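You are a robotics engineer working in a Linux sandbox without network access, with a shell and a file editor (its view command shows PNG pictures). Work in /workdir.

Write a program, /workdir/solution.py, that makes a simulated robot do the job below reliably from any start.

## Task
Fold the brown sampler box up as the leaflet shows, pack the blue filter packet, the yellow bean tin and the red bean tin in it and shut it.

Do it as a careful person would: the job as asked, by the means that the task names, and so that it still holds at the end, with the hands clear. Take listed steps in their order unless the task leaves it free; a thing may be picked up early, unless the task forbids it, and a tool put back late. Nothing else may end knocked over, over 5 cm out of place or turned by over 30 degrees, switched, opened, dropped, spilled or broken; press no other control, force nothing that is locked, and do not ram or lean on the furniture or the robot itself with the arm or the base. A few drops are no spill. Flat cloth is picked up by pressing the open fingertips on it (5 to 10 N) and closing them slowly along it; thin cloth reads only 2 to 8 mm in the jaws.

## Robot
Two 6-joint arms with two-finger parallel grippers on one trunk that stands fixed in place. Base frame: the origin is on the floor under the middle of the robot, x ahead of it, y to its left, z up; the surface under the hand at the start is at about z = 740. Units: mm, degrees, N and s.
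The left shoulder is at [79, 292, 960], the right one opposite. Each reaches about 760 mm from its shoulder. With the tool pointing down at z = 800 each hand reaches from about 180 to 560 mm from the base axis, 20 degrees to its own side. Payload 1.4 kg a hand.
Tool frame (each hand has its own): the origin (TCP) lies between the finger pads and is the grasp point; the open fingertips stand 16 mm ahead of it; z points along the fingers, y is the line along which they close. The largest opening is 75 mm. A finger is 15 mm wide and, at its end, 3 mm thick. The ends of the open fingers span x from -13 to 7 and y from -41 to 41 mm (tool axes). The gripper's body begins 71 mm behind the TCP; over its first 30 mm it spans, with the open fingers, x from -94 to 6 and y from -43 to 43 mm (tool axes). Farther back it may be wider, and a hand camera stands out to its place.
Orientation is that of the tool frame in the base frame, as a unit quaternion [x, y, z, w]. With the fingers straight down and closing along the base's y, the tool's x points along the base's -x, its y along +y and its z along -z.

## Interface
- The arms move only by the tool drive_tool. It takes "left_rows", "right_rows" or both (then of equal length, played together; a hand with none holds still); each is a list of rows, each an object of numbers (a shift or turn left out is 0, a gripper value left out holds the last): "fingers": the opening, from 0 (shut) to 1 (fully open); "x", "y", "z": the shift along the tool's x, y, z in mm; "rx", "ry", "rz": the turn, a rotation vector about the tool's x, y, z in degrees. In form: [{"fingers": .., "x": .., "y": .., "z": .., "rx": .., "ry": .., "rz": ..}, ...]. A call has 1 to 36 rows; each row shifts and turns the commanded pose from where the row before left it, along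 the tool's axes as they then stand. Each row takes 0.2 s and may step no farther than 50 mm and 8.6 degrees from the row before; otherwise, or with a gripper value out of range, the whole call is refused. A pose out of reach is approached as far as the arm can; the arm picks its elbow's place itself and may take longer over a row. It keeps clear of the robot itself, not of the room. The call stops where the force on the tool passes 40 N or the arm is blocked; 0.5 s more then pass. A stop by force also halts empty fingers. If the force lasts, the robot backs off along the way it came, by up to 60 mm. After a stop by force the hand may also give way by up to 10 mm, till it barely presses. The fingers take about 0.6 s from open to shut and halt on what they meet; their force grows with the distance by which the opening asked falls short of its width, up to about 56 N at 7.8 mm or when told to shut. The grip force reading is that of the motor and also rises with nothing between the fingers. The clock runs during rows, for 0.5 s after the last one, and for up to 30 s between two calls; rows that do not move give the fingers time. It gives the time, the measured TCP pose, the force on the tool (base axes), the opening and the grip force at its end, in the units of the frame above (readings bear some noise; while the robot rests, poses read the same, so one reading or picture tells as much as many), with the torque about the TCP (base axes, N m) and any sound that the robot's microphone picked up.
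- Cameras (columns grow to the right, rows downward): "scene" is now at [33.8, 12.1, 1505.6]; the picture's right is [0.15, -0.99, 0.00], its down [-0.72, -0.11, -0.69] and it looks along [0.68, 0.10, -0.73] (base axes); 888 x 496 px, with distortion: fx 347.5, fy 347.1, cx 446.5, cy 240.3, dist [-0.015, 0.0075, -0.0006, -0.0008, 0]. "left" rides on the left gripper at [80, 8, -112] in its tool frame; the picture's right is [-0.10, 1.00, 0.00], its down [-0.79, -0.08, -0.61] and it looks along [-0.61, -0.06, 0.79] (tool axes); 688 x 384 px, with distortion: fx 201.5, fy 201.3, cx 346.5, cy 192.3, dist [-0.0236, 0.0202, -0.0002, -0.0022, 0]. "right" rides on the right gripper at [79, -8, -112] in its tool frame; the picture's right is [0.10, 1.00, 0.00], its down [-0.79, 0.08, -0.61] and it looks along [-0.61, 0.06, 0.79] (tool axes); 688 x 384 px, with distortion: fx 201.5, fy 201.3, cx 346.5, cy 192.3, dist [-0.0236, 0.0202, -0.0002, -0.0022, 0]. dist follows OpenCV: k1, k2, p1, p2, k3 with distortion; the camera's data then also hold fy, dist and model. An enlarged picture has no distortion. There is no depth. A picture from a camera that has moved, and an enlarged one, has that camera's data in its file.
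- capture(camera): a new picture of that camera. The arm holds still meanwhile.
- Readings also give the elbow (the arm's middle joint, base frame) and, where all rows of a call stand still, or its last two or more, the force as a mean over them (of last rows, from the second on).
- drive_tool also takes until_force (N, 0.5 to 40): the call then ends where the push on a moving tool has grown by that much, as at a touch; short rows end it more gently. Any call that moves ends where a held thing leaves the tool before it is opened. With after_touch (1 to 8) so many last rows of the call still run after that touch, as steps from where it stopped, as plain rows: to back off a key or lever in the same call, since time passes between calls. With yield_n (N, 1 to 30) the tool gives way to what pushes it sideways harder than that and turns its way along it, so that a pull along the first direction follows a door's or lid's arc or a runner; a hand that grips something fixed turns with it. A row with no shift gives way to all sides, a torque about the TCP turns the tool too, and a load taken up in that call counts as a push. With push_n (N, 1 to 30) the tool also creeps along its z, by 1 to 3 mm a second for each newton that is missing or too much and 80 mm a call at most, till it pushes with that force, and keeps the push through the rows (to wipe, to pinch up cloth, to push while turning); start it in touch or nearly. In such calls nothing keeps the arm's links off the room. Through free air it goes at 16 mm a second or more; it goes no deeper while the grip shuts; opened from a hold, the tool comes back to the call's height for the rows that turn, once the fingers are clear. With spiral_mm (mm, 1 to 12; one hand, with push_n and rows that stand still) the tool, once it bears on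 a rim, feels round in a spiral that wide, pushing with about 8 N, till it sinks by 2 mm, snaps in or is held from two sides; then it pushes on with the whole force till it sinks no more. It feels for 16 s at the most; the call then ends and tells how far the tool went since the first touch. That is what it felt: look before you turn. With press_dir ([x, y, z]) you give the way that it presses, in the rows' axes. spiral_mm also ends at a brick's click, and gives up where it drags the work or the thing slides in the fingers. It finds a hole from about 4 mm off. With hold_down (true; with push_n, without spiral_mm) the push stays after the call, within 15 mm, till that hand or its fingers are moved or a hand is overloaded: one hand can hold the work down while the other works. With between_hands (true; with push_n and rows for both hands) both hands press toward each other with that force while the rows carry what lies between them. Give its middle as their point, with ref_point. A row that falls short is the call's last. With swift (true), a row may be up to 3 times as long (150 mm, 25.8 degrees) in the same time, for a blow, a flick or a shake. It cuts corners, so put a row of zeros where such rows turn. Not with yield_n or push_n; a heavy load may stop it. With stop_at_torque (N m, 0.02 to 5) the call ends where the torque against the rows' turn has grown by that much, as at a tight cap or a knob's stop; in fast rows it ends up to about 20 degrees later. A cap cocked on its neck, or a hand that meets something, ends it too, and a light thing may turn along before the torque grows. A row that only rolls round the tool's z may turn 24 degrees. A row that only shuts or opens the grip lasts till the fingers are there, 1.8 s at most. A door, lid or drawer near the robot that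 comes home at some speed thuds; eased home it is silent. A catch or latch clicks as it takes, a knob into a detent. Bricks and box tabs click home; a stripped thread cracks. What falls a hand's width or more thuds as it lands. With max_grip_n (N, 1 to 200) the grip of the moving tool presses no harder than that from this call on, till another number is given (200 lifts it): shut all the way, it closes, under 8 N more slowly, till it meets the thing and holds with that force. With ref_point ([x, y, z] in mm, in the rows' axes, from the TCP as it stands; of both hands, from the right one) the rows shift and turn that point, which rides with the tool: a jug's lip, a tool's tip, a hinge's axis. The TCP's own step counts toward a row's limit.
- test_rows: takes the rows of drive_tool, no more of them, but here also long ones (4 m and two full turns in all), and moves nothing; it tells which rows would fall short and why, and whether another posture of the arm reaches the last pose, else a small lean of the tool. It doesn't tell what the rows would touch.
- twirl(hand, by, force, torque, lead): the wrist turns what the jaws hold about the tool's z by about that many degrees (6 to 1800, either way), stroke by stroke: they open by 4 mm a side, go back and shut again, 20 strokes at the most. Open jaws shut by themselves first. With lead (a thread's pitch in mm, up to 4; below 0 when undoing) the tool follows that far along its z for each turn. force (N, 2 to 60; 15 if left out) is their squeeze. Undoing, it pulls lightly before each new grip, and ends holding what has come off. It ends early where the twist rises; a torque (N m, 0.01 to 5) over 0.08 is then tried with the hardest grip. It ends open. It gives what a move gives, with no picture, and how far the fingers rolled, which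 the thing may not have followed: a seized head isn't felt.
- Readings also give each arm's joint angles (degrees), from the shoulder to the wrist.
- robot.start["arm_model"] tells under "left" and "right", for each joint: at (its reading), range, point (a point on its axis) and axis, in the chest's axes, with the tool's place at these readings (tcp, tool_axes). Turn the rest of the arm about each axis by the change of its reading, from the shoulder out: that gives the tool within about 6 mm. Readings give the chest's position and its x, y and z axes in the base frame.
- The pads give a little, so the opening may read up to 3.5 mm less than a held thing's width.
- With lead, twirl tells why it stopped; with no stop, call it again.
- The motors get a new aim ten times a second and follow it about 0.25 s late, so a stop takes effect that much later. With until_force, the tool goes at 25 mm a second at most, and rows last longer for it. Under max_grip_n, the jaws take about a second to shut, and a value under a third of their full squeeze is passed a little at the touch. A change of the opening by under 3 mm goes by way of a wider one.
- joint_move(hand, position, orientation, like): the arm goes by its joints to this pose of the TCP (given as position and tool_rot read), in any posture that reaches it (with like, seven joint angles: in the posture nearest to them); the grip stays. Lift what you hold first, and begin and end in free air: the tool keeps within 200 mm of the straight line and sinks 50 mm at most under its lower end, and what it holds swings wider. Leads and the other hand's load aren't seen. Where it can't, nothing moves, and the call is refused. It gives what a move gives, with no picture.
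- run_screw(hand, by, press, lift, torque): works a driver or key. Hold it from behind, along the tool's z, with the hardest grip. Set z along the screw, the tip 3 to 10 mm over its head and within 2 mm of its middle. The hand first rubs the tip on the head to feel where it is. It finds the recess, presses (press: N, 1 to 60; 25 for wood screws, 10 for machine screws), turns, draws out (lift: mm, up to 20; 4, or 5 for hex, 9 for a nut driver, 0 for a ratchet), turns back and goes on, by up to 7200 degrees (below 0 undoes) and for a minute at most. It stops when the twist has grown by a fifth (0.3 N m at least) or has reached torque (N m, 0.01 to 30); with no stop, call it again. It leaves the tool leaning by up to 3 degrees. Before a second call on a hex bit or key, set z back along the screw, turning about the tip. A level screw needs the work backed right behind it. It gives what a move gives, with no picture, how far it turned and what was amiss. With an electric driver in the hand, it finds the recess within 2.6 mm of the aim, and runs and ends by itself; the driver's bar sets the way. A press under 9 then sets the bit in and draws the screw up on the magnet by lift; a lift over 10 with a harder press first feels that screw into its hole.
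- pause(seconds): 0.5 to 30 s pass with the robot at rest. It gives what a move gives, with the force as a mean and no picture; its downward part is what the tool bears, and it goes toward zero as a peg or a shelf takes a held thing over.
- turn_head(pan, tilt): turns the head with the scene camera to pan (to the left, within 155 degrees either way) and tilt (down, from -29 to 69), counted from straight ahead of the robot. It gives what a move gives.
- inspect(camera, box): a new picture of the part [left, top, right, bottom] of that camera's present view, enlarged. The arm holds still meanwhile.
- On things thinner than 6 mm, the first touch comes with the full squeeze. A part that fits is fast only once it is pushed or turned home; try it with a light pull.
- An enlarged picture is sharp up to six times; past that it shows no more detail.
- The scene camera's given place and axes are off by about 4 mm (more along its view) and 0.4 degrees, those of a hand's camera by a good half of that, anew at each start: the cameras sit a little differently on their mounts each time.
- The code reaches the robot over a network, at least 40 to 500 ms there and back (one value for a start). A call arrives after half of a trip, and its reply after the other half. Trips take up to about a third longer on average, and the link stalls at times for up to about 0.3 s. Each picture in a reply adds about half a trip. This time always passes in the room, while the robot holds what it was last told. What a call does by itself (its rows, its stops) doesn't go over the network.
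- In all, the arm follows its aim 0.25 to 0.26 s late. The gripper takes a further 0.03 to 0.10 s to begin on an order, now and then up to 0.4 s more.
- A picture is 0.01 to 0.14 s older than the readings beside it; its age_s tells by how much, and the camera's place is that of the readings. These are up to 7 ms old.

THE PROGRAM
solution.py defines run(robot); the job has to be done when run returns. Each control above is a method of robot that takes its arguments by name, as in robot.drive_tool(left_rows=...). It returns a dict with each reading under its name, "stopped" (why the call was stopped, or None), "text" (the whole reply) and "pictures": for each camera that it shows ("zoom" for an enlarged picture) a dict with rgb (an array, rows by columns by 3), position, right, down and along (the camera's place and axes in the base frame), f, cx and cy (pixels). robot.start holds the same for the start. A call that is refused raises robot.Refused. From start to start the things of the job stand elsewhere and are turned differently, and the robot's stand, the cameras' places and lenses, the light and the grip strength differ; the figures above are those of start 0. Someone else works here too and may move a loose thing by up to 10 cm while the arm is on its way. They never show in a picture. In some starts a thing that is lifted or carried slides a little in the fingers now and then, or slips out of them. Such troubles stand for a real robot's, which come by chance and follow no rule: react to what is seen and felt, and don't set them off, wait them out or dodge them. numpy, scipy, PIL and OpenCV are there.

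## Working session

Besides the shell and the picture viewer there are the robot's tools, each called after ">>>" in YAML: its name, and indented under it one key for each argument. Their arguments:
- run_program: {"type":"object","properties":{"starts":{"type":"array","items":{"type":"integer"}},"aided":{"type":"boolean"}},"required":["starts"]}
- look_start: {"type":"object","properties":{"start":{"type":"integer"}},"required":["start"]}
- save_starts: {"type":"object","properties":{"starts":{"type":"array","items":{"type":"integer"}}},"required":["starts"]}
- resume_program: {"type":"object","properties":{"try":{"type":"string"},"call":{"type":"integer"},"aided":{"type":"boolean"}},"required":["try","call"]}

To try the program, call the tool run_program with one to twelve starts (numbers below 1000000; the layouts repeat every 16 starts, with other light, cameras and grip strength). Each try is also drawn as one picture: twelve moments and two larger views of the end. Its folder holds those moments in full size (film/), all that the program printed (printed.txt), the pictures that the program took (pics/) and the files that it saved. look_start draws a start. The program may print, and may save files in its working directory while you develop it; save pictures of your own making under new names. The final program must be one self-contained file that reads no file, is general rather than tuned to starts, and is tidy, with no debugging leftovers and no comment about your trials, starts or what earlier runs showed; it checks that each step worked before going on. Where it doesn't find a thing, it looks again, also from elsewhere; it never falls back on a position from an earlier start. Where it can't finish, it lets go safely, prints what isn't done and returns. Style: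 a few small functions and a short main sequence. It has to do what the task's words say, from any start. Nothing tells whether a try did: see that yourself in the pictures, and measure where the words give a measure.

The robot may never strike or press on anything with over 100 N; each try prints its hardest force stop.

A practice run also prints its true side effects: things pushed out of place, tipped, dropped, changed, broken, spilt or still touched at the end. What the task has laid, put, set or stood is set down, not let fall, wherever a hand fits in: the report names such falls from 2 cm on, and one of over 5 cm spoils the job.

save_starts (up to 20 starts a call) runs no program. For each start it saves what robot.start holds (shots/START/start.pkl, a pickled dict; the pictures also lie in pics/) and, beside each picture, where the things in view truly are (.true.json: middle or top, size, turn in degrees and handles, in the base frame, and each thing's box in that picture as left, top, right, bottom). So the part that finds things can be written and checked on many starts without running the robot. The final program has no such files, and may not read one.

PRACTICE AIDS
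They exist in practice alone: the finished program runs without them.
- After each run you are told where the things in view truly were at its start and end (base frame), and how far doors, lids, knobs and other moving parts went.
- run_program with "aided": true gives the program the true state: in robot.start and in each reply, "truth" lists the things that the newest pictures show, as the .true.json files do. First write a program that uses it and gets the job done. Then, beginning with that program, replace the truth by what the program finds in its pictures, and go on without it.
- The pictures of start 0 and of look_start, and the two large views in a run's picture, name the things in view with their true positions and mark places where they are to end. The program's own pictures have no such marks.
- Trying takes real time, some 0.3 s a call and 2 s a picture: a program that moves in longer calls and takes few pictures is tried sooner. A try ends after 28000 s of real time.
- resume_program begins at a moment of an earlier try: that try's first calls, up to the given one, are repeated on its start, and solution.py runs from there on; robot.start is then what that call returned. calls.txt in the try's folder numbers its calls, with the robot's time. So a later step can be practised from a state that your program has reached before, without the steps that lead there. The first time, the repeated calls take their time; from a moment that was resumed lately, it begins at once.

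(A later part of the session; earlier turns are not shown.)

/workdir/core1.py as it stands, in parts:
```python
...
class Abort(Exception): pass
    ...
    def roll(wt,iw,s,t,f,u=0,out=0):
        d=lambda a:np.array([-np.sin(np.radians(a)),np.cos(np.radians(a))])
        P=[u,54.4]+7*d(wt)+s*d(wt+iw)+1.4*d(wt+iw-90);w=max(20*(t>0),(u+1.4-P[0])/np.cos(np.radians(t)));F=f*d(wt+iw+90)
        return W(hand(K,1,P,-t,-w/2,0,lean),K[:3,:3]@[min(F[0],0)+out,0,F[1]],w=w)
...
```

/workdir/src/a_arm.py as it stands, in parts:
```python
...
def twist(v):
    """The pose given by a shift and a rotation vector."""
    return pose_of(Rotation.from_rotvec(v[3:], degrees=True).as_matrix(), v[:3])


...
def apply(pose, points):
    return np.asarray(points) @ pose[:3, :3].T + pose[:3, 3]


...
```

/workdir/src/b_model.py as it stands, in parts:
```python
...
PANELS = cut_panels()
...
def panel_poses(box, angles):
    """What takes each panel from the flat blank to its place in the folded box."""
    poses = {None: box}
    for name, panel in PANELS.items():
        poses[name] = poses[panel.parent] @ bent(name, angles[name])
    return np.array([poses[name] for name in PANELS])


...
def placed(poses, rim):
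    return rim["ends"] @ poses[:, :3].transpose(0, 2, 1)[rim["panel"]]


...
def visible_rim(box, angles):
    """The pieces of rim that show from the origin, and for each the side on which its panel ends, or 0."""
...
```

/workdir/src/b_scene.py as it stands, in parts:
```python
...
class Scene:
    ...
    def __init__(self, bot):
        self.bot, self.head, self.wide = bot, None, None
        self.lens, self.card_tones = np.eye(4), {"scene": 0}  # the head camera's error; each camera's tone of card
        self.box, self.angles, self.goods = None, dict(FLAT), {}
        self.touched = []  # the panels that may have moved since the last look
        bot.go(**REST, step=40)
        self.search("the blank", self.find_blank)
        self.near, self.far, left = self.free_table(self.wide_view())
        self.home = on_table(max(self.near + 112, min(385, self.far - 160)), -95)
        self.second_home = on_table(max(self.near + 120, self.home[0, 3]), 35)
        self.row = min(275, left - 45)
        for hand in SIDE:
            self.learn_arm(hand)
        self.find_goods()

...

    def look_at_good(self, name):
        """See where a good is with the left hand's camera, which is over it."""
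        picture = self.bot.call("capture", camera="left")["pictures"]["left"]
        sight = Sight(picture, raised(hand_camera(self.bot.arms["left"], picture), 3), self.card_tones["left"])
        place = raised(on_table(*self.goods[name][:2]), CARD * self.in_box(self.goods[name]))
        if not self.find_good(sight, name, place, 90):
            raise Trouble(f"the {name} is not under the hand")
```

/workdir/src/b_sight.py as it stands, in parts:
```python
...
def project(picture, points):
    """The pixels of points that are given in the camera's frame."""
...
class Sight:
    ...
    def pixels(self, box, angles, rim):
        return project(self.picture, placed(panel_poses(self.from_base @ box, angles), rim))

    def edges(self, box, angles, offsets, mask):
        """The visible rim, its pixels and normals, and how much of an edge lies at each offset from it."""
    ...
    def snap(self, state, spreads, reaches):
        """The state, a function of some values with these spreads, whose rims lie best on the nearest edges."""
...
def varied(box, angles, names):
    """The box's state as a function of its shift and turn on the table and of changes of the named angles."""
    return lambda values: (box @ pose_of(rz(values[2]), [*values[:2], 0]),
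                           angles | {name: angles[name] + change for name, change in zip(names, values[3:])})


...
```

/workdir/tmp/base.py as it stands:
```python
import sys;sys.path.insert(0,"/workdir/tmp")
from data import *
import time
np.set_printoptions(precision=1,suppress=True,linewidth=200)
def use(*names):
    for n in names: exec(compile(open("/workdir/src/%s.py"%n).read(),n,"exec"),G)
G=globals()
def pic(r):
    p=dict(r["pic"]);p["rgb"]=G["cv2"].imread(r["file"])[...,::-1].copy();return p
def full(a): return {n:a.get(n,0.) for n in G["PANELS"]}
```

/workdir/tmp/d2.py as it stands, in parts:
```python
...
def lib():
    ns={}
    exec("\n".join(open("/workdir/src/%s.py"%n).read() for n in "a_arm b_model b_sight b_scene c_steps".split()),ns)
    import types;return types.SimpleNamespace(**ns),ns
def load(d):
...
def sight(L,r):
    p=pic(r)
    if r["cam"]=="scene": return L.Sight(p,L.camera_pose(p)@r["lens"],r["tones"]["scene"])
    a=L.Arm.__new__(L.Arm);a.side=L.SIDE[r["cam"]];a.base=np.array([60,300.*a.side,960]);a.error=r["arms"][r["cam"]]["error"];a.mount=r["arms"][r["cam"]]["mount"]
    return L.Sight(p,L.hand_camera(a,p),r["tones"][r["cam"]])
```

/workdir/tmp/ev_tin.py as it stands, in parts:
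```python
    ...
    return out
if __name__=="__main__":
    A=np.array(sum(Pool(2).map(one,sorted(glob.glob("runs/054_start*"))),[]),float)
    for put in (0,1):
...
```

```bash
cd /workdir; for s in 35 32 34; do echo "== $s"; awk '/STEP folding the far wall 0/{f=1} /STEP folding the far wall 1/{exit} f' runs/054_start$s/log.txt | tail -n 24 | grep -v -E "press_on|let_go|travel" | cut -c1-165; done
```

```text
== 35
211    .pinch:16 r tip [106.2 -57.3   0.6] e [-1.6  2.7  1.5] 0.5 F [ 1  1 24] w 67.0 g 13.5
212    .pinch:25 r tip [ 97.8 -58.4  17.8] e [ 0.9  1.6 -2.5] 0.8 F [ 3  1 14] w 48.3 g 2.5
213    .pinch:29 r tip [ 94.9 -61.5  73.5] e [-0.9 -1.5  1.6] 0.4 F [-4 -2  0] w 75.2 g 0.1
216   SEE nw=95 nfe=-44 nbe=-44 fw=43 | q 0.79 true  | [367.3 -96. ] 1 moved [-11.   -0.4   0.4] err [ 0.  -0.9 -0.6]
218   LOC q 0.74 moved 0.2 err [-0.2 -1.  -0.6]
219    .clamp:17 r tip [113.  -59.9  12.9] e [1.  0.1 0.6] 0.5 F [-4 -1  1] w 46.8 g 0.1
220    .clamp:18 r tip [112.1 -59.2  18. ] e [0.1 0.8 5.6] 0.6 F [-2 -1  7] w 12.4 g 18.0
221    .clamp:20 r tip [ 85.3 -59.7  40.1] e [-1.2  0.3  6.7] 1.0 F [3 0 8] w 4.2 g 23.2
222    .clamp:21 r tip [ 77.5 -60.   40.2] e [-9.  -0.   6.8] 2.1 F [-1 -1  9] w 2.0 g 57.2
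223    .slide:3 r tip [ 81.8 -60.1  38.3] e [-21.8   0.1   4.9] 4.4 F [-6 -2  7] w 1.9 g 56.6
224    .fold_wall:5 r tip [ 65.9 -60.2  39.4] e [-20.6  -0.2   9. ] 4.2 F [-6 -2 12] w 1.9 g 57.4
232    .overbend:10 r tip [ 83.9 -60.   39. ] e [-2.6  0.  -0.4] 0.6 F [ 1  1 -1] w 28.1 g 0.1
233    .overbend:11 r tip [  9.6 -73.6   7.2] e [-29.4 -13.6 -12.1] 7.2 F [-2  0  1] w 28.1 g 0.1
235    .overbend:14 r tip [ 86.8 -61.7  97.2] e [ 0.3 -1.7 -2.2] 0.4 F [ 1  0 -3] w 28.1 g 0.0
240   SEE nw=95 nfe=-44 nbe=-44 fw=52 ffe=1 fbe=-3 | q 0.83 true fbe 0 | [359.2 -95.9] 1 moved [-25.8  -0.9   0.7] err [-0.1 -0.8 -0.6]
== 32
199    .pinch:16 r tip [109.7 -58.9  -2. ] e [2.2 1.1 1.3] 0.3 F [-1  1 21] w 64.0 g 11.4
200    .pinch:25 r tip [101.9 -56.   15.6] e [ 0.9  4.  -1.4] 1.0 F [ 2  2 15] w 47.9 g 15.1
201    .pinch:29 r tip [101.4 -58.9  70.2] e [0.7 1.1 1. ] 0.5 F [-4 -1  0] w 75.0 g 0.0
204   SEE nw=87 nfe=-13 nbe=-13 fw=45 | q 0.80 true  | [403.5 -97. ] 1 moved [-7.8 -0.2  0.4] err [-0.4  0.1 -0.6]
206   LOC q 0.79 moved 0.1 err [-0.5  0.1 -0.6]
207    .clamp:17 r tip [110.4 -60.3  13.2] e [-1.6 -0.3  0.9] 1.0 F [-8 -1  0] w 47.1 g 0.1
208    .clamp:18 r tip [113.2 -60.8  18.1] e [ 1.2 -0.8  5.7] 1.6 F [7 1 4] w 8.1 g 33.8
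209    .clamp:20 r tip [ 89.5 -59.3  34.3] e [3.  0.7 0.9] 0.6 F [6 1 1] w 5.5 g 23.5
210    .clamp:21 r tip [ 87.8 -59.7  35.7] e [1.3 0.3 2.3] 0.5 F [ 3 -1  4] w 4.8 g 56.4
211    .slide:3 r tip [ 88.3 -58.8  34. ] e [-10.1   0.5   0.6] 1.9 F [-5 -2  3] w 4.4 g 55.6
212    .fold_wall:5 r tip [ 77.2 -59.5  34.6] e [-9.3  0.5  4.2] 1.8 F [-4 -2  6] w 4.4 g 55.8
219    .overbend:10 r tip [ 85.8 -58.8  36.8] e [-0.7  1.2 -2.6] 0.5 F [ 0  0 -2] w 27.5 g 0.0
220    .overbend:11 r tip [  8.7 -73.5   5.2] e [-30.3 -13.5 -14.1] 7.2 F [1 1 0] w 27.5 g 0.1
222    .overbend:14 r tip [ 86.4 -62.1  99.1] e [-0.1 -2.1 -0.3] 0.6 F [-3  0 -1] w 27.5 g 0.1
227   SEE nw=87 nfe=-13 nbe=-13 fw=90 ffe=-20 fbe=-20 | q 0.21 true fbe 1 | [416. -95.] 0 moved [0. 0. 0.] err [38.1  1.1 -1.3]
229   SEE nw=87 nfe=-13 nbe=-13 fw=42 ffe=3 fbe=-7 | q 0.83 true fbe 1 | [377.8 -96.4] 1 moved [-2.2 -1.4  0.8] err [-0.1 -0.3 -0.5]
== 34
189    .pinch:25 r tip [ 98.1 -56.1  16.5] e [-0.   3.9 -3.8] 1.1 F [ 3  1 10] w 48.2 g 9.3
190    .pinch:29 r tip [ 95.3 -60.9  71.7] e [-2.3 -0.9 -0.8] 0.3 F [-6 -3  0] w 74.8 g 0.1
193   SEE nw=86 nfe=-13 nbe=-13 fw=35 | q 0.82 true  | [374.  -96.8] 1 moved [-13.5  -0.8   0.3] err [ 0.1 -0.1  0.5]
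195   LOC q 0.81 moved 0.3 err [0.2 0.1 0.6]
196    .clamp:17 r tip [112.8 -60.3  14.7] e [ 0.6 -0.3  2.9] 0.2 F [1 0 1] w 47.7 g 0.1
197    .clamp:18 r tip [113.1 -59.5  17.5] e [1.  0.5 5.7] 0.5 F [3 0 7] w 14.6 g 17.5
198    .clamp:20 r tip [ 86.7 -58.3  37.5] e [0.2 1.7 4.1] 0.9 F [4 0 6] w 6.2 g 21.4
199    .clamp:21 r tip [ 74.9 -58.3  40.3] e [-11.6   1.7   6.9] 3.0 F [ 1 -2 12] w 2.3 g 58.0
200    .slide:3 r tip [ 81.6 -59.   38.6] e [-22.    1.1   5.2] 4.7 F [-7 -1 11] w 2.1 g 57.7
201    .fold_wall:5 r tip [ 65.1 -58.7  38.8] e [-21.4   1.3   8.4] 4.8 F [-7 -3 14] w 2.1 g 57.6
209    .overbend:10 r tip [ 83.3 -59.6  37.5] e [-3.2  0.4 -1.9] 1.1 F [ 1  0 -2] w 28.3 g 0.1
210    .overbend:11 r tip [ 75.1 -65.1  16.5] e [36.1 -5.1 -2.8] 8.6 F [ 8 -1  6] w 28.7 g 5.4
212    .overbend:14 r tip [ 84.5 -60.1  95. ] e [-2.  -0.1 -4.4] 0.6 F [ 2  0 -1] w 28.2 g 0.1
217   SEE nw=86 nfe=-13 nbe=-13 fw=90 ffe=-20 fbe=-20 | q 0.31 true fbe 0 | [392. -95.] 0 moved [0. 0. 0.] err [41.1 -1.3  4.7]
219   SEE nw=86 nfe=-13 nbe=-13 fw=35 ffe=5 fbe=-2 | q 0.83 true fbe 0 | [350.4 -93.9] -4 moved [ 0.3  1.1 -0.5] err [-0.4 -0.3  0.2]
```

```bash
cd /workdir; for s in 32 35 36 37 40 41 42 47; do echo "== $s"; awk '/STEP placing/{f=1} /STEP lifting the inner/{exit} f' runs/054_start$s/log.txt | grep -A40 -E "clamp:18" | grep -E "clamp:21|slide|overbend:11|SEE" | awk '/clamp:21/{c=1} c{print} /SEE/{c=0}' | sed -E 's/ +/ /g; s/SEE.*\| \[/SEE [/; s/^[0-9]+ \.?//; s/r tip \[[^]]*\]//; s/ w .*//; s/ err.*//; s/clamp:21/\nC/; s/slide:3/S/; s/overbend:11/O/' | tr '\n' '@' | sed 's/@@/\n/g; s/@/ | /g' | head -5 | cut -c1-200; echo; done
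```

```text
== 32
 | C  e [5.4 0.4 1.1] 1.4 F [1 1 1] | S  e [ 7. 2. -0.] 1.8 F [3 3 1] | SEE [419. -97.1] -0 moved [ 3. -2.1 -0.3]
C  e [ 3.2 -0. 1.3] 0.7 F [1 0 0] | S  e [ 2.7 -1. 0.9] 1.0 F [ 2 2 -1] | O  e [-0.8 0.8 2.9] 0.3 F [-4 1 18] | SEE [411.9 -96.8] 0 moved [ 3.9 -1.8 0.4]
C  e [1.3 0.3 2.3] 0.5 F [ 3 -1 4] | S  e [-10.1 0.5 0.6] 1.9 F [-5 -2 3] | O  e [-30.3 -13.5 -14.1] 7.2 F [1 1 0] | SEE [416. -95.] 0 moved [0. 0. 0.]
C  e [4.6 1.7 2.8] 1.0 F [4 0 6] | S  e [-12.5 1.9 1.1] 2.3 F [-6 0 4] | O  e [-30. -11.2 -13.5] 7.2 F [0 0 2] | SEE [379.3 -93.2] 0 moved [-36.7 1.8 0.2]
C  e [-1.3 0.3 -0.6] 0.3 F [ 3 0 -2] | SEE [376.5 -93.2] 1 moved [-0.1 -0. 0.1]

== 35
 | C  e [ 4.3 -1.1 1. ] 1.5 F [0 1 2] | S  e [4.1 1.3 0.8] 1.2 F [ 0 -5 2] | SEE [ 386. -101.3] -3 moved [ 1. -6.3 -3.4]
C  e [1.6 0.1 1. ] 1.1 F [-1 -1 0] | S  e [ 3. -1. 0.5] 1.1 F [-1 -1 0] | O  e [-5.4 0.5 2.2] 1.6 F [-3 1 17] | SEE [383. -97.8] -0 moved [ 6. -2.8 -0.5]
C  e [ 0.9 -0.9 -0.7] 0.3 F [3 1 0] | S  e [ 1. -1.1 -0.6] 0.5 F [3 1 0] | O  e [3.2 4.1 5.1] 1.0 F [-2 4 29] | SEE [378.2 -95.5] 0 moved [ 1.2 -0.5 0.2]
C  e [-9. -0. 6.8] 2.1 F [-1 -1 9] | S  e [-21.8 0.1 4.9] 4.4 F [-6 -2 7] | O  e [-29.4 -13.6 -12.1] 7.2 F [-2 0 1] | SEE [359.2 -95.9] 1 moved [-25.8 -0.9 0.7]
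C  e [-3.9 1.7 -0.5] 1.0 F [3 1 0] | S  e [-4.4 1.8 1.3] 1.0 F [-5 0 1] | O  e [3.1 0.1 1.6] 0.7 F [ 3 1 16] | SEE [381. -95.] -0 moved [-4. 0. -0.1] | 

== 36
 | C  e [4.9 0.8 1.4] 1.1 F [-2 0 1] | S  e [ 5.3 -0.1 0.2] 0.9 F [ 3 0 -1] | SEE [418.9 -94.8] 0 moved [2.9 0.2 0.1]
C  e [ 2.5 -2.2 1.6] 1.0 F [-2 -1 1] | S  e [ 3.8 -1.7 0.8] 0.9 F [2 1 0] | O  e [-16.1 1.3 -7.4] 3.6 F [-8 -1 7] | SEE [414.1 -97.2] 0 moved [ 6.1 -2.2 0.4]
C  e [-0.3 -0.3 -0.8] 0.3 F [ 3 1 -1] | S  e [-0. -0.3 -1.3] 0.6 F [2 1 0] | O  e [-0.5 4.4 3.6] 0.9 F [-3 3 23] | SEE [408.3 -95.2] 0 moved [ 0.3 -0.2 0.1]
C  e [-8.3 4. 2.8] 2.0 F [0 1 1] | S  e [-6.8 3.4 0.9] 1.8 F [-6 -1 1] | O  e [ 4.8 -0.8 -1.7] 1.2 F [ 1 0 15] | SEE [409.4 -91. ] -0 moved [-6.6 4. -0.3]
C  e [1.4 1. 0.8] 0.5 F [-4 0 0] | S  e [-0.3 0.5 0.9] 0.5 F [-4 1 0] | O  e [-1.1 -1.2 1.7] 0.5 F [ 2 -1 18] | SEE [415.2 -96.2] -1 moved [-0.8 -1.2 -0.6] | 

== 37
 | C  e [ 3.5 -0.6 0.6] 1.1 F [1 1 0] | S  e [3.6 0.3 1. ] 1.1 F [ 0 -2 0] | SEE [386.1 -99. ] -3 moved [ 1.1 -4. -3.2]
C  e [ 2.8 -0.1 0.7] 0.7 F [-2 -2 1] | S  e [ 1.7 -1.5 0.9] 0.9 F [2 1 0] | O  e [0.5 0. 3.6] 0.4 F [-3 1 25] | SEE [380.3 -98.6] -0 moved [ 3.3 -3.6 -0.3]
C  e [-6.9 0.7 4.5] 1.6 F [ 1 -1 8] | S  e [-9. -0.7 2.9] 1.8 F [-3 -3 4] | O  e [-3.8 -1.3 0. ] 1.0 F [ 2 -1 19] | SEE [373.8 -97.7] 0 moved [-11.2 -2.7 0.2] | 

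== 40
 | C  e [3.7 0.4 0.7] 0.9 F [ 0 -3 0] | S  e [ 2.2 2.6 -0.3] 1.0 F [1 4 0] | SEE [ 413.9 -100. ] -2 moved [ 3.9 -5. -1.8]
C  e [ 1.9 -0.4 0.7] 0.8 F [-2 -1 1] | S  e [ 3. -1.2 -0.7] 0.9 F [ 1 2 -2] | O  e [1. 1.4 3.7] 0.1 F [-1 2 24] | SEE [408.4 -98.3] -1 moved [ 6.4 -3.3 -0.6]
C  e [-8.3 0.5 7.2] 2.0 F [ 0 -1 10] | S  e [-15.1 0.4 5.5] 3.1 F [-6 -3 7] | O  e [12.6 -2.2 -7. ] 3.1 F [7 1 5] | SEE [389.1 -96.7] -2 moved [-20.9 -1.7 -1.8]
C  e [-3.3 0.9 -0.3] 1.0 F [3 1 0] | S  e [-4.6 1.1 0.8] 1.0 F [2 2 2] | O  e [-5.1 0.6 2.1] 1.1 F [ 0 -1 21] | SEE [406.9 -92.6] -1 moved [-3.1 2.4 -0.6] | 

== 41
 | C  e [3.6 0.5 1. ] 1.2 F [0 0 0] | S  e [ 3. 3. -0.3] 1.1 F [ 1 3 -1] | SEE [386.1 -96.8] -3 moved [ 1.1 -1.8 -2.6]
C  e [ 1.9 -0. 0.9] 0.8 F [-2 -2 2] | S  e [ 1.3 -0.5 -0. ] 0.8 F [ 2 2 -3] | O  e [-6.9 1.4 -5.4] 1.7 F [-4 0 8] | SEE [394.4 -99.5] -0 moved [17.4 -4.5 -0.2]
C  e [-0.1 -0.7 -0.5] 0.3 F [1 0 0] | S  e [ 1.1 0. -1.3] 0.3 F [ 2 2 -1] | O  e [4.1 2.9 6. ] 0.9 F [-3 2 28] | SEE [379.1 -97.2] -0 moved [ 2.1 -2.2 -0.3]
C  e [-12.9 0.5 5.5] 2.9 F [0 0 9] | S  e [-15.9 -1.4 3.6] 3.2 F [-5 -1 4] | O  e [-30.8 -13.4 -13.3] 7.2 F [-3 -1 1] | SEE [367.3 -95.1] -0 moved [-17.7 -0.1 -0.3]
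C  e [-4.2 0.2 -1.1] 1.1 F [3 1 0] | S  e [-4.7 2.2 0.2] 1.1 F [-5 -1 1] | O  e [-4.8 -0. 2. ] 1.3 F [ 0 -1 22] | SEE [382.2 -92.5] -1 moved [-2.8 2.5 -0.7] | 

== 42
 | C  e [-8.8 0.4 3.9] 2.1 F [-2 -1 9] | S  e [-5.1 -0.6 3.1] 1.1 F [-3 -3 3] | SEE [363. -95.6] 1 moved [-0. -0.6 0.6]
C  e [ 3.2 -0.9 1.2] 1.4 F [-1 -1 2] | S  e [ 4.4 -0.8 0.5] 1.3 F [ 4 2 -1] | O  e [-15.8 0.8 -7.1] 3.6 F [-9 -2 4] | SEE [373.2 -95.7] 1 moved [18.2 -0.7 1.1]
C  e [ 2.4 -0.7 0.9] 0.6 F [2 0 1] | S  e [ 2.8 -1.4 -0.1] 0.9 F [ 2 1 -1] | O  e [-15.5 0.5 -3.9] 3.8 F [-6 -1 8] | SEE [357.4 -96.7] 1 moved [ 2.4 -1.7 0.9]
C  e [-0.3 -0.4 -0.8] 0.3 F [ 3 0 -1] | S  e [ 1.1 -0.5 0. ] 0.4 F [ 1 -1 -1] | O  e [-5.9 2.6 1.7] 1.4 F [-3 2 22] | SEE [354.6 -96.5] 0 moved [-0.4 -1.5 0.4]
C  e [-2.8 0.8 -0.6] 0.9 F [ 1 0 -2] | S  e [-3.5 0.5 1.1] 0.6 F [-4 0 1] | O  e [ 5.7 -0.7 -0.5] 1.3 F [ 2 -1 16] | SEE [356.5 -95.7] 0 moved [-6.5 -0.7 0.2] | 

== 47
 | C  e [5.3 0.5 0.8] 1.3 F [-2 -1 1] | S  e [3.4 0.6 0.2] 1.0 F [-1 -3 1] | SEE [414.2 -99.3] -1 moved [ 1.2 -4.3 -1.1]
C  e [ 2.9 -0.4 0.6] 0.8 F [-2 -2 0] | S  e [ 2.5 -0.6 -0.2] 0.7 F [ 3 2 -3] | O  e [0.8 0.6 3.6] 0.2 F [-4 0 23] | SEE [408.6 -98.3] -0 moved [ 3.6 -3.3 -0.1]
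C  e [-8.9 1.8 5.5] 2.2 F [2 0 8] | S  e [-12.9 0.3 3.7] 2.9 F [-6 -3 6] | O  e [10.6 -1.2 -4.5] 2.6 F [6 0 8] | SEE [393.8 -96.6] -1 moved [-19.2 -1.6 -0.9]
C  e [-1.5 1.4 -1. ] 0.9 F [ 3 0 -1] | S  e [-2. 1.2 0.5] 0.7 F [-5 -1 0] | O  e [-2.5 -0.7 1.8] 0.7 F [ 1 -1 18] | SEE [410.4 -95. ] -1 moved [-2.6 0. -0.5] | 
```

```bash
cd /workdir; grep -n "SEE" runs/054_start47/log.txt | grep fwi= | head -2 | cut -c1-150;  grep -n "SEE" runs/054_start36/log.txt | grep fwi= | head -2 | cut -c1-150; grep -n "SEE" runs/054_start32/log.txt | grep " fw=" | cut -c1-80 | tail -9; cat > tmp/v_far.py <<'EOF'
import sys;sys.path.insert(0,"tmp")
from d2 import *
L,ns=lib()
ims=[]
for d,name,k,angs in (("47","far wing",0,(15,50)),("36","far wing",0,(17,43)),("32","far wall",1,(25,45))):
    rec=load("runs/054_start"+d)
    idx=[i for i,r in enumerate(rec) if r["zoom"] and name in r["touched"] and "read_box" in r["who"]][k];r=rec[idx];nx=rec[idx+1];s=sight(L,r)
    c=L.project(s.picture,L.apply(s.from_base@nx["box"],[105,-225 if "wing" in name else 0,10])).astype(int);W,H,K=(130,50,6) if "wing" in name else (195,50,4)
    im=cv2.resize(s.picture["rgb"][c[1]-H:c[1]+H,c[0]-W:c[0]+W,::-1],None,fx=K,fy=K,interpolation=cv2.INTER_CUBIC)
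    for a,col in zip(angs,((0,255,0),(0,0,255))):
        A=nx["angles"]|{name:a}
        for q in s.pixels(nx["box"],A,L.visible_rim(s.from_base@nx["box"],A)[0]).mean(1): cv2.circle(im,tuple(((q-[c[0]-W,c[1]-H]+.5)*K).astype(int)),2,col,-1)
    ims.append(im[100*(K==6):500 if K==6 else 400])
cv2.imwrite("tmp/a.png",np.vstack(ims))
EOF
python3 tmp/v_far.py
```

```text
466:534   SEE F=91 T=80 I=100 nw=88 nfe=87 nbe=86 nwi=91 fw=91 ffe=89 fbe=93 fwi=31 | q 0.77 true  | [429.6  20.3] 2 moved [ 0.2  0.4 -0.3] err [-0.8 
475:545   SEE F=91 T=80 I=100 nw=88 nfe=87 nbe=86 nwi=91 fw=91 ffe=89 fbe=93 fwi=43 | q 0.77 true  | [406.5  17.6] 1 moved [ 0.9  0.2 -1.3] err [-0.9 
506:581   SEE F=90 T=87 I=97 nw=88 nfe=91 nbe=83 nwi=92 fw=92 ffe=88 fbe=92 fwi=25 | q 0.78 true  | [431.5  14.9] 3 moved [ 0.7  0.1 -0.2] err [ 0.6 -
515:592   SEE F=90 T=87 I=97 nw=88 nfe=91 nbe=83 nwi=92 fw=92 ffe=88 fbe=92 fwi=41 | q 0.70 true fwi 17 | [360.    7.8] -0 moved [ 0.6 -1.1  0.6] err 
160:189   SEE nw=87 nfe=-13 nbe=-13 fw=14 | q 0.85 true  | [411.3 -96.6] 0 moved
174:204   SEE nw=87 nfe=-13 nbe=-13 fw=45 | q 0.80 true  | [403.5 -97. ] 1 moved
192:227   SEE nw=87 nfe=-13 nbe=-13 fw=90 ffe=-20 fbe=-20 | q 0.21 true fbe 1 | 
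193:229   SEE nw=87 nfe=-13 nbe=-13 fw=42 ffe=3 fbe=-7 | q 0.83 true fbe 1 | [37
213:253   SEE nw=87 nfe=-13 nbe=-13 fw=54 ffe=4 fbe=-10 | q 0.45 true fbe 1 | [3
223:264   SEE nw=87 nfe=-13 nbe=-13 fw=45 ffe=4 fbe=-10 | q 0.81 true  | [376.5 
236:276   SEE nw=87 nfe=-13 nbe=-13 fw=46 ffe=4 fbe=-10 | q 0.81 true  | [370.2 
249:288   SEE nw=87 nfe=-13 nbe=-13 fw=46 ffe=4 fbe=-10 | q 0.80 true  | [369.6 
262:300   SEE nw=87 nfe=-13 nbe=-13 fw=46 ffe=4 fbe=-10 | q 0.80 true  | [369.3 
```

View /workdir/tmp/a.png

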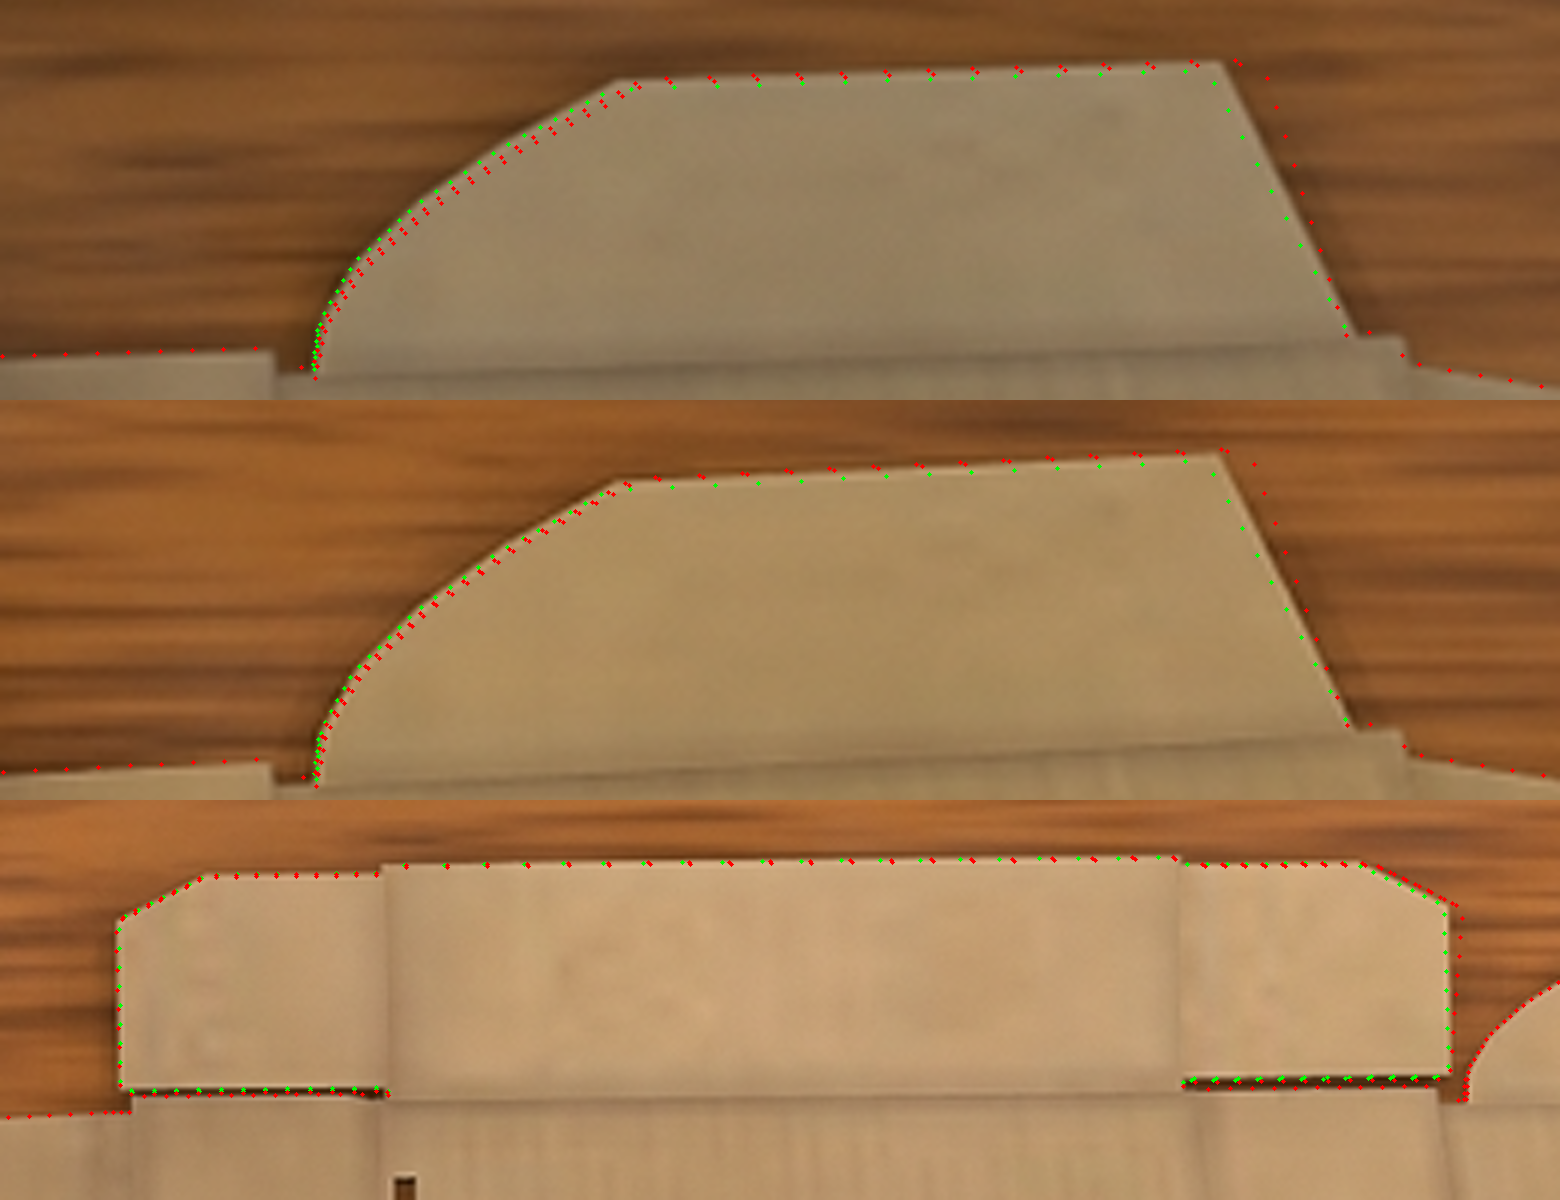

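```bash
cd /workdir; cat > tmp/ev_out.py <<'EOF'
import sys;sys.path.insert(0,"tmp")
from d2 import *
from multiprocessing import Pool
L,ns=lib();inv=np.linalg.inv
names=list(L.PANELS)
def seg(rim):
    out=[]
    for p,e in zip(rim["panel"],rim["ends"]):
        o=L.PANELS[names[p]].outline;m=e[:,:2].mean(0);a=o;b=np.roll(o,-1,0);t=np.clip(((m-a)*(b-a)).sum(1)/((b-a)**2).sum(1),0,1);out.append((p,np.linalg.norm(a+t[:,None]*(b-a)-m,axis=1).argmin()))
    return out
def one(d):
    rec=load(d);err=[r for r in rec if "look_at_good" in r["who"]][0];out=[]
    rs=[r for r in rec if "learn_arm" in r["who"] and (r["cam"]!="scene" or r["zoom"])]
    for r in rs:
        r["arms"]=err["arms"];r["tones"]=err["tones"];s=sight(L,r);box=r["box"]
        if r["zoom"]: found,_=s.snap(L.varied(box,L.FLAT,[]),[3,3,1],(3,2,2))
        else: found,_=s.snap(lambda v:(box@L.twist(v),L.FLAT),[30,30,30,5,5,5],np.geomspace(4.5,2,5))
        offs=np.arange(-4,4.01,.25);rim,pts,nrm,st=s.edges(found,L.FLAT,offs,s.known);_,sides=L.visible_rim(s.from_base@found,L.FLAT)
        ends=L.placed(L.panel_poses(s.from_base@found,L.FLAT),rim);t=rim["ends"][:,1,:2]-rim["ends"][:,0,:2];n=np.c_[t[:,1],-t[:,0],0*t[:,0]]*rim["face"][:,None];n/=np.linalg.norm(n,axis=1)[:,None]
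        n=n@(s.from_base@found)[:3,:3].T;gain=((L.project(s.picture,ends.mean(1)+n)-L.project(s.picture,ends.mean(1)))*nrm).sum(1)
        for k,sd,g,a in zip(seg(rim),sides,gain,st):
            if sd and a.max()>.25 and abs(g)>.6: out.append((r["zoom"],*k,offs[a.argmax()]/g))
    return out
if __name__=="__main__":
    A=np.array(sum(Pool(2).map(one,sorted(glob.glob("runs/054_start*"))),[]),float)
    for p,n in enumerate(names):
        o=L.PANELS[n].outline;row=[]
        for k in range(len(o)):
            v=[A[(A[:,0]==z)&(A[:,1]==p)&(A[:,2]==k),3] for z in (1,0)]
            if len(v[0])>10: row.append("(%.0f,%.0f) %+.1f/%+.1f"%(*(o[k]+o[(k+1)%len(o)])/2,np.median(v[0]),np.median(v[1]) if len(v[1]) else 9))
        if row: print(n,"; ".join(row))
EOF
python3 tmp/ev_out.py
```

```text
front wall (88,118) +0.0/+2.0; (-88,118) -0.2/-0.3
wall top (84,148) -0.6/-0.2; (-84,148) +0.0/+0.2
inner wall (82,177) -0.5/-0.3; (-82,177) -0.2/+0.0; (0,202) +0.0/+0.0
back wall (86,-118) +3.3/-0.4; (-86,-118) -0.9/-0.7
lid (83,-231) -0.8/-0.7; (0,-316) -0.1/-0.4; (-83,-231) -0.2/-0.2
lid flap (71,-339) -0.3/+0.0; (0,-361) +0.0/+0.0; (-71,-339) -0.4/+0.2
near wall (-113,88) -0.3/-0.4; (-139,0) -0.4/+0.0; (-113,-88) -0.4/-0.8
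near front ear (-109,147) +0.0/+0.0; (-133,137) -0.2/+0.0; (-138,108) -0.7/-0.2; (-90,118) -1.3/-0.7
near back ear (-109,-147) +0.0/-0.4; (-133,-137) -0.6/-0.3; (-138,-108) -0.9/-0.2; (-90,-118) -0.6/-0.8
near wing (-86,-151) -0.8/-0.2; (-95,-155) -0.8/-0.4; (-104,-163) -0.2/-0.4; (-113,-175) -0.2/-0.3; (-122,-191) -0.4/+0.0; (-127,-246) -0.2/+0.0; (-104,-301) +0.4/-0.1
near tab (-47,205) +0.0/+0.0; (-64,203) +0.4/+0.2; (-31,203) -0.9/-0.5
far wall (113,88) +0.0/+0.0; (139,0) +0.0/+0.0; (113,-88) -0.2/-0.4
far front ear (109,147) +0.9/+0.4; (133,137) -0.3/+0.0; (138,108) -0.3/-0.4; (90,118) -1.8/-1.8
far back ear (109,-147) +0.2/+0.0; (133,-137) +0.0/+0.0; (138,-108) -0.5/-0.2; (90,-118) -2.1/-2.4
far wing (86,-151) +0.0/-0.5; (95,-155) -0.2/-0.4; (104,-163) +0.0/+0.0; (113,-175) +0.0/+0.0; (122,-191) -0.2/+0.0; (127,-246) +0.0/+0.2; (104,-301) +0.6/+0.3
far tab (47,205) +0.5/+0.3; (64,203) +0.3/+0.0; (31,203) -0.5/-0.6
```

```bash
cd /workdir; sed -i 's/for d,name,k,angs in .*/for d,name,k,angs in (("47","far wing",3,(15,50)),("36","far wing",2,(17,43))):/' tmp/v_far.py; python3 tmp/v_far.py; awk '/STEP folding the far wing 0/{f=1} /STEP folding the far wing 2/{exit} f' runs/054_start36/log.txt | grep -v -E "press_on|let_go|travel|withdraw|GOOD" | sed -E 's/SEE.*fwi=/SEE fwi=/' | cut -c1-150
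```

```text
566 STEP folding the far wing 0 t 1163 real 1848 cpu 80
566 STEP lifting the far wing 0 t 1163 real 1848 cpu 80
568   LOC q 0.77 moved 0.1 err [-0.1 -0.2  0.2]
569    .pinch:14 r tip [  96.4 -267.9   10. ] e [0.2 0.1 1.5] 0.3 F [1 0 0] w 75.0 g 0.1
570    .pinch:15 r tip [  96.2 -267.8    0.5] e [-0.   0.2  2. ] 0.3 F [-1  0  0] w 75.0 g 0.0
571    .pinch:15 r tip [  96.1 -268.    -1.4] e [-0.1  0.   2.1] 0.3 F [2 1 1] w 75.0 g 0.0
572    .pinch:15 r tip [  96.2 -268.1   -3.2] e [-0.  -0.1  2.3] 0.3 F [-1  1  3] w 75.0 g 0.0
573    .pinch:15 r tip [  96.7 -268.1   -2.3] e [ 0.4 -0.1  5.2] 0.2 F [-2  0  5] w 75.0 g 0.1
574    .pinch:15 r tip [  96.2 -268.    -2.1] e [0.  0.  7.4] 0.3 F [-3 -1  6] w 75.0 g 0.1
575    .pinch:15 r tip [  97.8 -268.7    0.8] e [ 1.6 -0.7  2.9] 0.5 F [-3  0 24] w 75.0 g 0.0
576    .pinch:16 r tip [  96.7 -267.9    0.1] e [0.5 0.1 2.2] 0.3 F [ 2  0 23] w 70.0 g 10.3
577    .pinch:25 r tip [  90.5 -268.    18.4] e [ 1.8 -0.   0.3] 1.0 F [-4  0 22] w 52.6 g 0.0
578    .pinch:29 r tip [  82.1 -267.1   71.1] e [-2.6  0.9 -0.2] 0.6 F [-3 -1 -1] w 74.7 g 0.0
581   SEE fwi=25 | q 0.78 true  | [431.5  14.9] 3 moved [ 0.7  0.1 -0.2] err [ 0.6 -0.1  0. ]
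583   LOC q 0.78 moved 0.1 err [ 0.5 -0.1  0. ]
584    .clamp:17 r tip [ 107.4 -267.9   10.2] e [3.2 0.1 4.7] 3.9 F [2 1 1] w 57.8 g 0.1
585    .clamp:18 r tip [ 110.  -268.2   16.4] e [ 5.8 -0.2 10.9] 4.3 F [ 5  2 10] w 16.7 g 26.3
586    .clamp:20 r tip [  92.1 -269.6   40.6] e [10.1 -1.6  7.9] 2.8 F [-5 -1  6] w 0.0 g 0.1
587    .clamp:21 r tip [  79.  -269.1   32.5] e [-3.  -1.1 -0.2] 0.7 F [-6 -1  2] w 0.0 g 1.0
587 TROUBLE the far wing is not in the fingers
592   SEE fwi=41 | q 0.70 true fwi 17 | [360.    7.8] -0 moved [ 0.6 -1.1  0.6] err [ 0.1 -1.2 -0.3]
593 STEP folding the far wing 1 t 1210 real 1922 cpu 83
595   LOC q 0.73 moved 0.3 err [-0.2 -1.1 -0.3]
596    .clamp:17 r tip [ 102.4 -267.9   12.7] e [2.2 0.1 2.8] 0.7 F [3 1 2] w 43.8 g 0.5
597    .clamp:18 r tip [ 101.3 -268.1   11.3] e [ 1.2 -0.1  1.4] 0.6 F [-1 -1  1] w 0.2 g 0.0
598    .clamp:20 r tip [  82.7 -266.9   24.1] e [ 0.7  1.1 -1. ] 0.4 F [-3 -1  0] w 0.2 g 0.1
599    .clamp:21 r tip [  83.2 -266.6   24.4] e [ 1.2  1.4 -0.7] 0.3 F [-2  0 -1] w 0.2 g 0.1
599 TROUBLE the far wing is not in the fingers
604   SEE fwi=43 | q 0.71 true fwi 17 | [357.2  12.3] -3 moved [-2.5 -1.8  1.4] err [ 0.2 -0.7  0.1]
```

View /workdir/tmp/a.png

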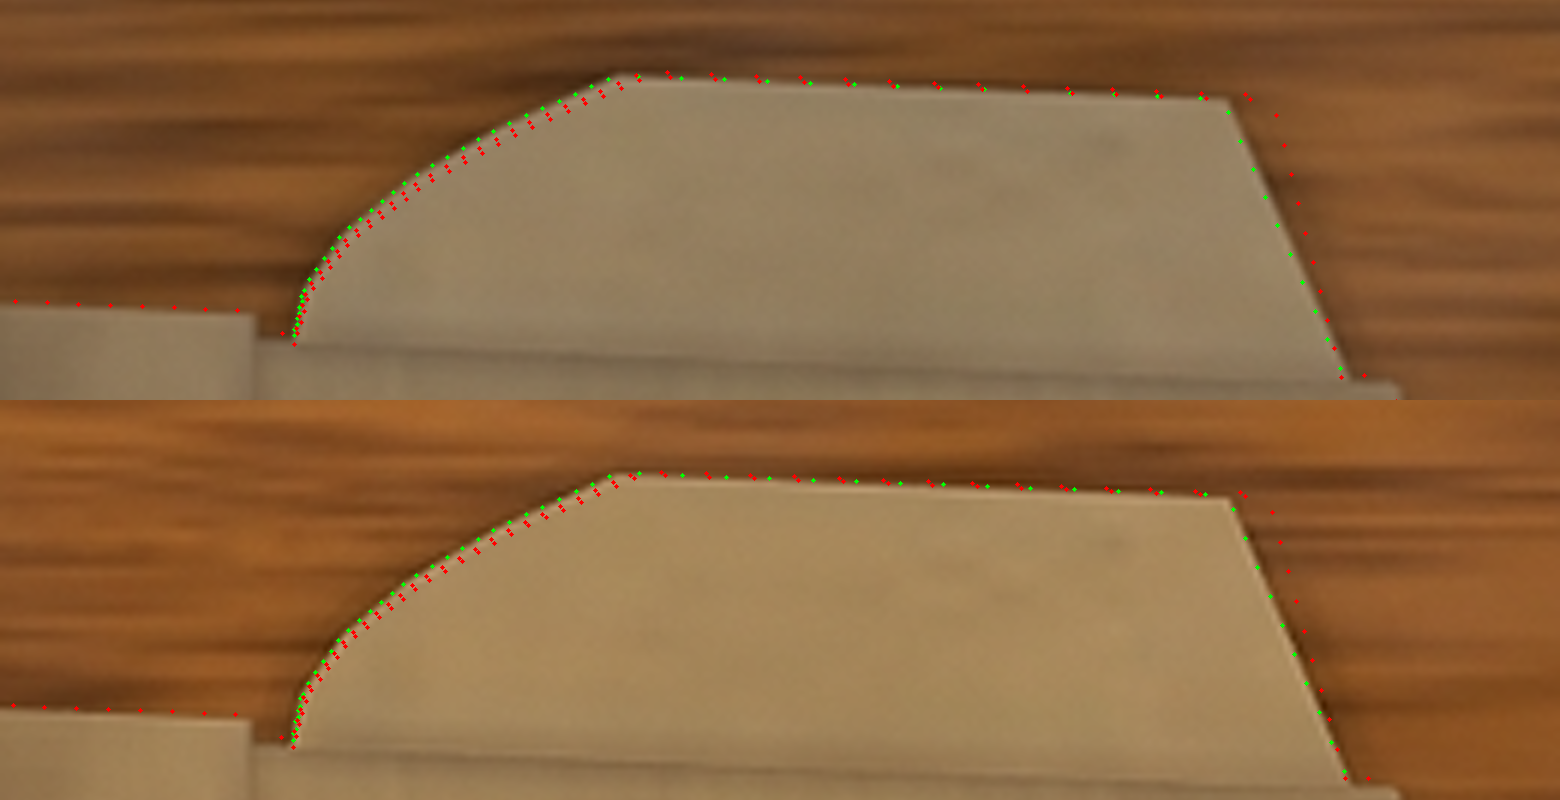

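```bash
cd /workdir; cat tmp/ev1.py | cut -c1-260; ls tmp/*.pkl
```

```text
exec(open("tmp/base.py").read());use("a_arm","b_model","b_sight")
from multiprocessing import Pool
FLAT=full({})
def draw(s,box,angles,z=1):
    im=cv2.resize(s.picture["rgb"][...,::-1],None,fx=z,fy=z,interpolation=cv2.INTER_CUBIC);im=((im/255.)**.75*255).astype("u1")
    for p in s.pixels(box,angles,visible_rim(s.from_base@box,angles)[0]).mean(1): cv2.circle(im,tuple(((p+.5)*z-.5).round().astype(int)),int(z>1),(255,255,0),-1)
    return im
def names_of(r):
    n=r["names"][0] if r["names"] else None
    if r["what"]=="fold" and n.endswith("wall"): return [n,n.replace("wall","front ear"),n.replace("wall","back ear")]
    if r["what"]=="turn_ear": return list(r["names"])[::-1]
    if n=="back wall": return ["lid"]
    return [n] if n and n!="all" else []
def setup(d):
    rec=load(d);r=[r for r in rec if r["zoom"]][0];p=pic(r);ct=Sight(p,camera_pose(p),0).tone_of_blank(r["box"]);s=Sight(p,camera_pose(p),ct)
    b=s.find_box(r["box"],FLAT,30,range(-2,3))[1];seen,_=s.snap(lambda v:(b@twist(v),FLAT),[20,20,8,.3,.3,3],(8,5,3,2));return rec,ct,r["box"]@inv(seen)
def one(d):
    rec,ct,fix=setup(d);out=[];rng=np.random.default_rng(0)
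    for i,r in enumerate(rec):
        if not r["zoom"] or "file" not in r or r["what"] in("hover","","look_again") or r["what"].endswith("?") or (r["what"]=="press_lid" and i<len(rec)-1) or r["box"][1,3]>200: continue
        if ONLY and not any(o in r["what"]+":"+"".join(r["names"][:1]) for o in ONLY): continue
        names=names_of(r);p=pic(r);t=time.time();s=Sight(p,fix@camera_pose(p),ct);T=full(r["true"])
        moved=[k for n in names for k in guesses(n)[0]];A=T|{k:rec[i-1]["true"][k] for k in moved}
        if r["what"]=="fold": A[names[0]]=88
        if r["what"]=="turn_ear": A[names[1]]=88
        if r["what"]=="bring_home": A[names[0]]=35
        if r["what"]=="pinch": A[names[0]]+=10*(names[0]!="inner wall")
        box,A=track(s,r["box"]@pose_of(rz(rng.normal()*1.5),[*rng.normal(size=2)*6,0]),A,names)
        e=untwist(inv(r["box"])@box)[[0,1,5]]
        out.append(dict(d=d,i=i,what=r["what"],names=names,e=e,t=time.time()-t,est=A,true=T,sure=r["sure"],moved=moved,box=box,m=s.match,sup=s.support))
    return out
ONLY=[a for a in sys.argv[1:] if "=" not in a]
if __name__=="__main__":
    with Pool(2) as P: res=sum(P.map(one,sorted(glob.glob("runs/05[23]_start*")),1),[])
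    pickle.dump(res,open("tmp/res.pkl","wb"));g={}
    for o in res:
        for k in o["moved"]:
            if k in o["sure"]:
                f=lambda A:A[k]+(A["wall top"] if k=="inner wall" else A["back wall"] if k=="lid" else 0)
                if k!="wall top": g.setdefault((o["what"],SHORT[k]),[]).append((f(o["est"])-f(o["true"]),f(o["true"]),o["d"][7]+o["d"][-2:],o["i"],o["m"],o["sup"]))
    for k,v in g.items():
        e=np.array([a[0] for a in v]);bad=[a for a in v if abs(a[0]-np.median(e))>3]
        print("%-11s %-4s n%3d med %5.1f mad %4.1f m %.2f s %.2f bad %d"%(*k,len(e),np.median(e),1.48*np.median(abs(e-np.median(e))),min(a[4] for a in v),min(a[5] for a in v),len(bad))," ".join("%s/%d:%.0f%+.0f"%(a[2],a[3],a[1],a[0]) for a in bad[:5]))
    res=[o for o in res if not(o["what"]=="press_lid" and o["true"]["lid"]<80)];E=np.array([o["e"] for o in res]);print("pose",E.mean(0),E.std(0),abs(E).max(0),"t %.2f"%np.mean([o["t"] for o in res]),[(o["d"][7]+o["d"][-2:],o["i"]) for o in res if abs(o["e"]).
tmp/005_start0.pkl
tmp/005_start4.pkl
tmp/cal054.pkl
tmp/res.pkl
```

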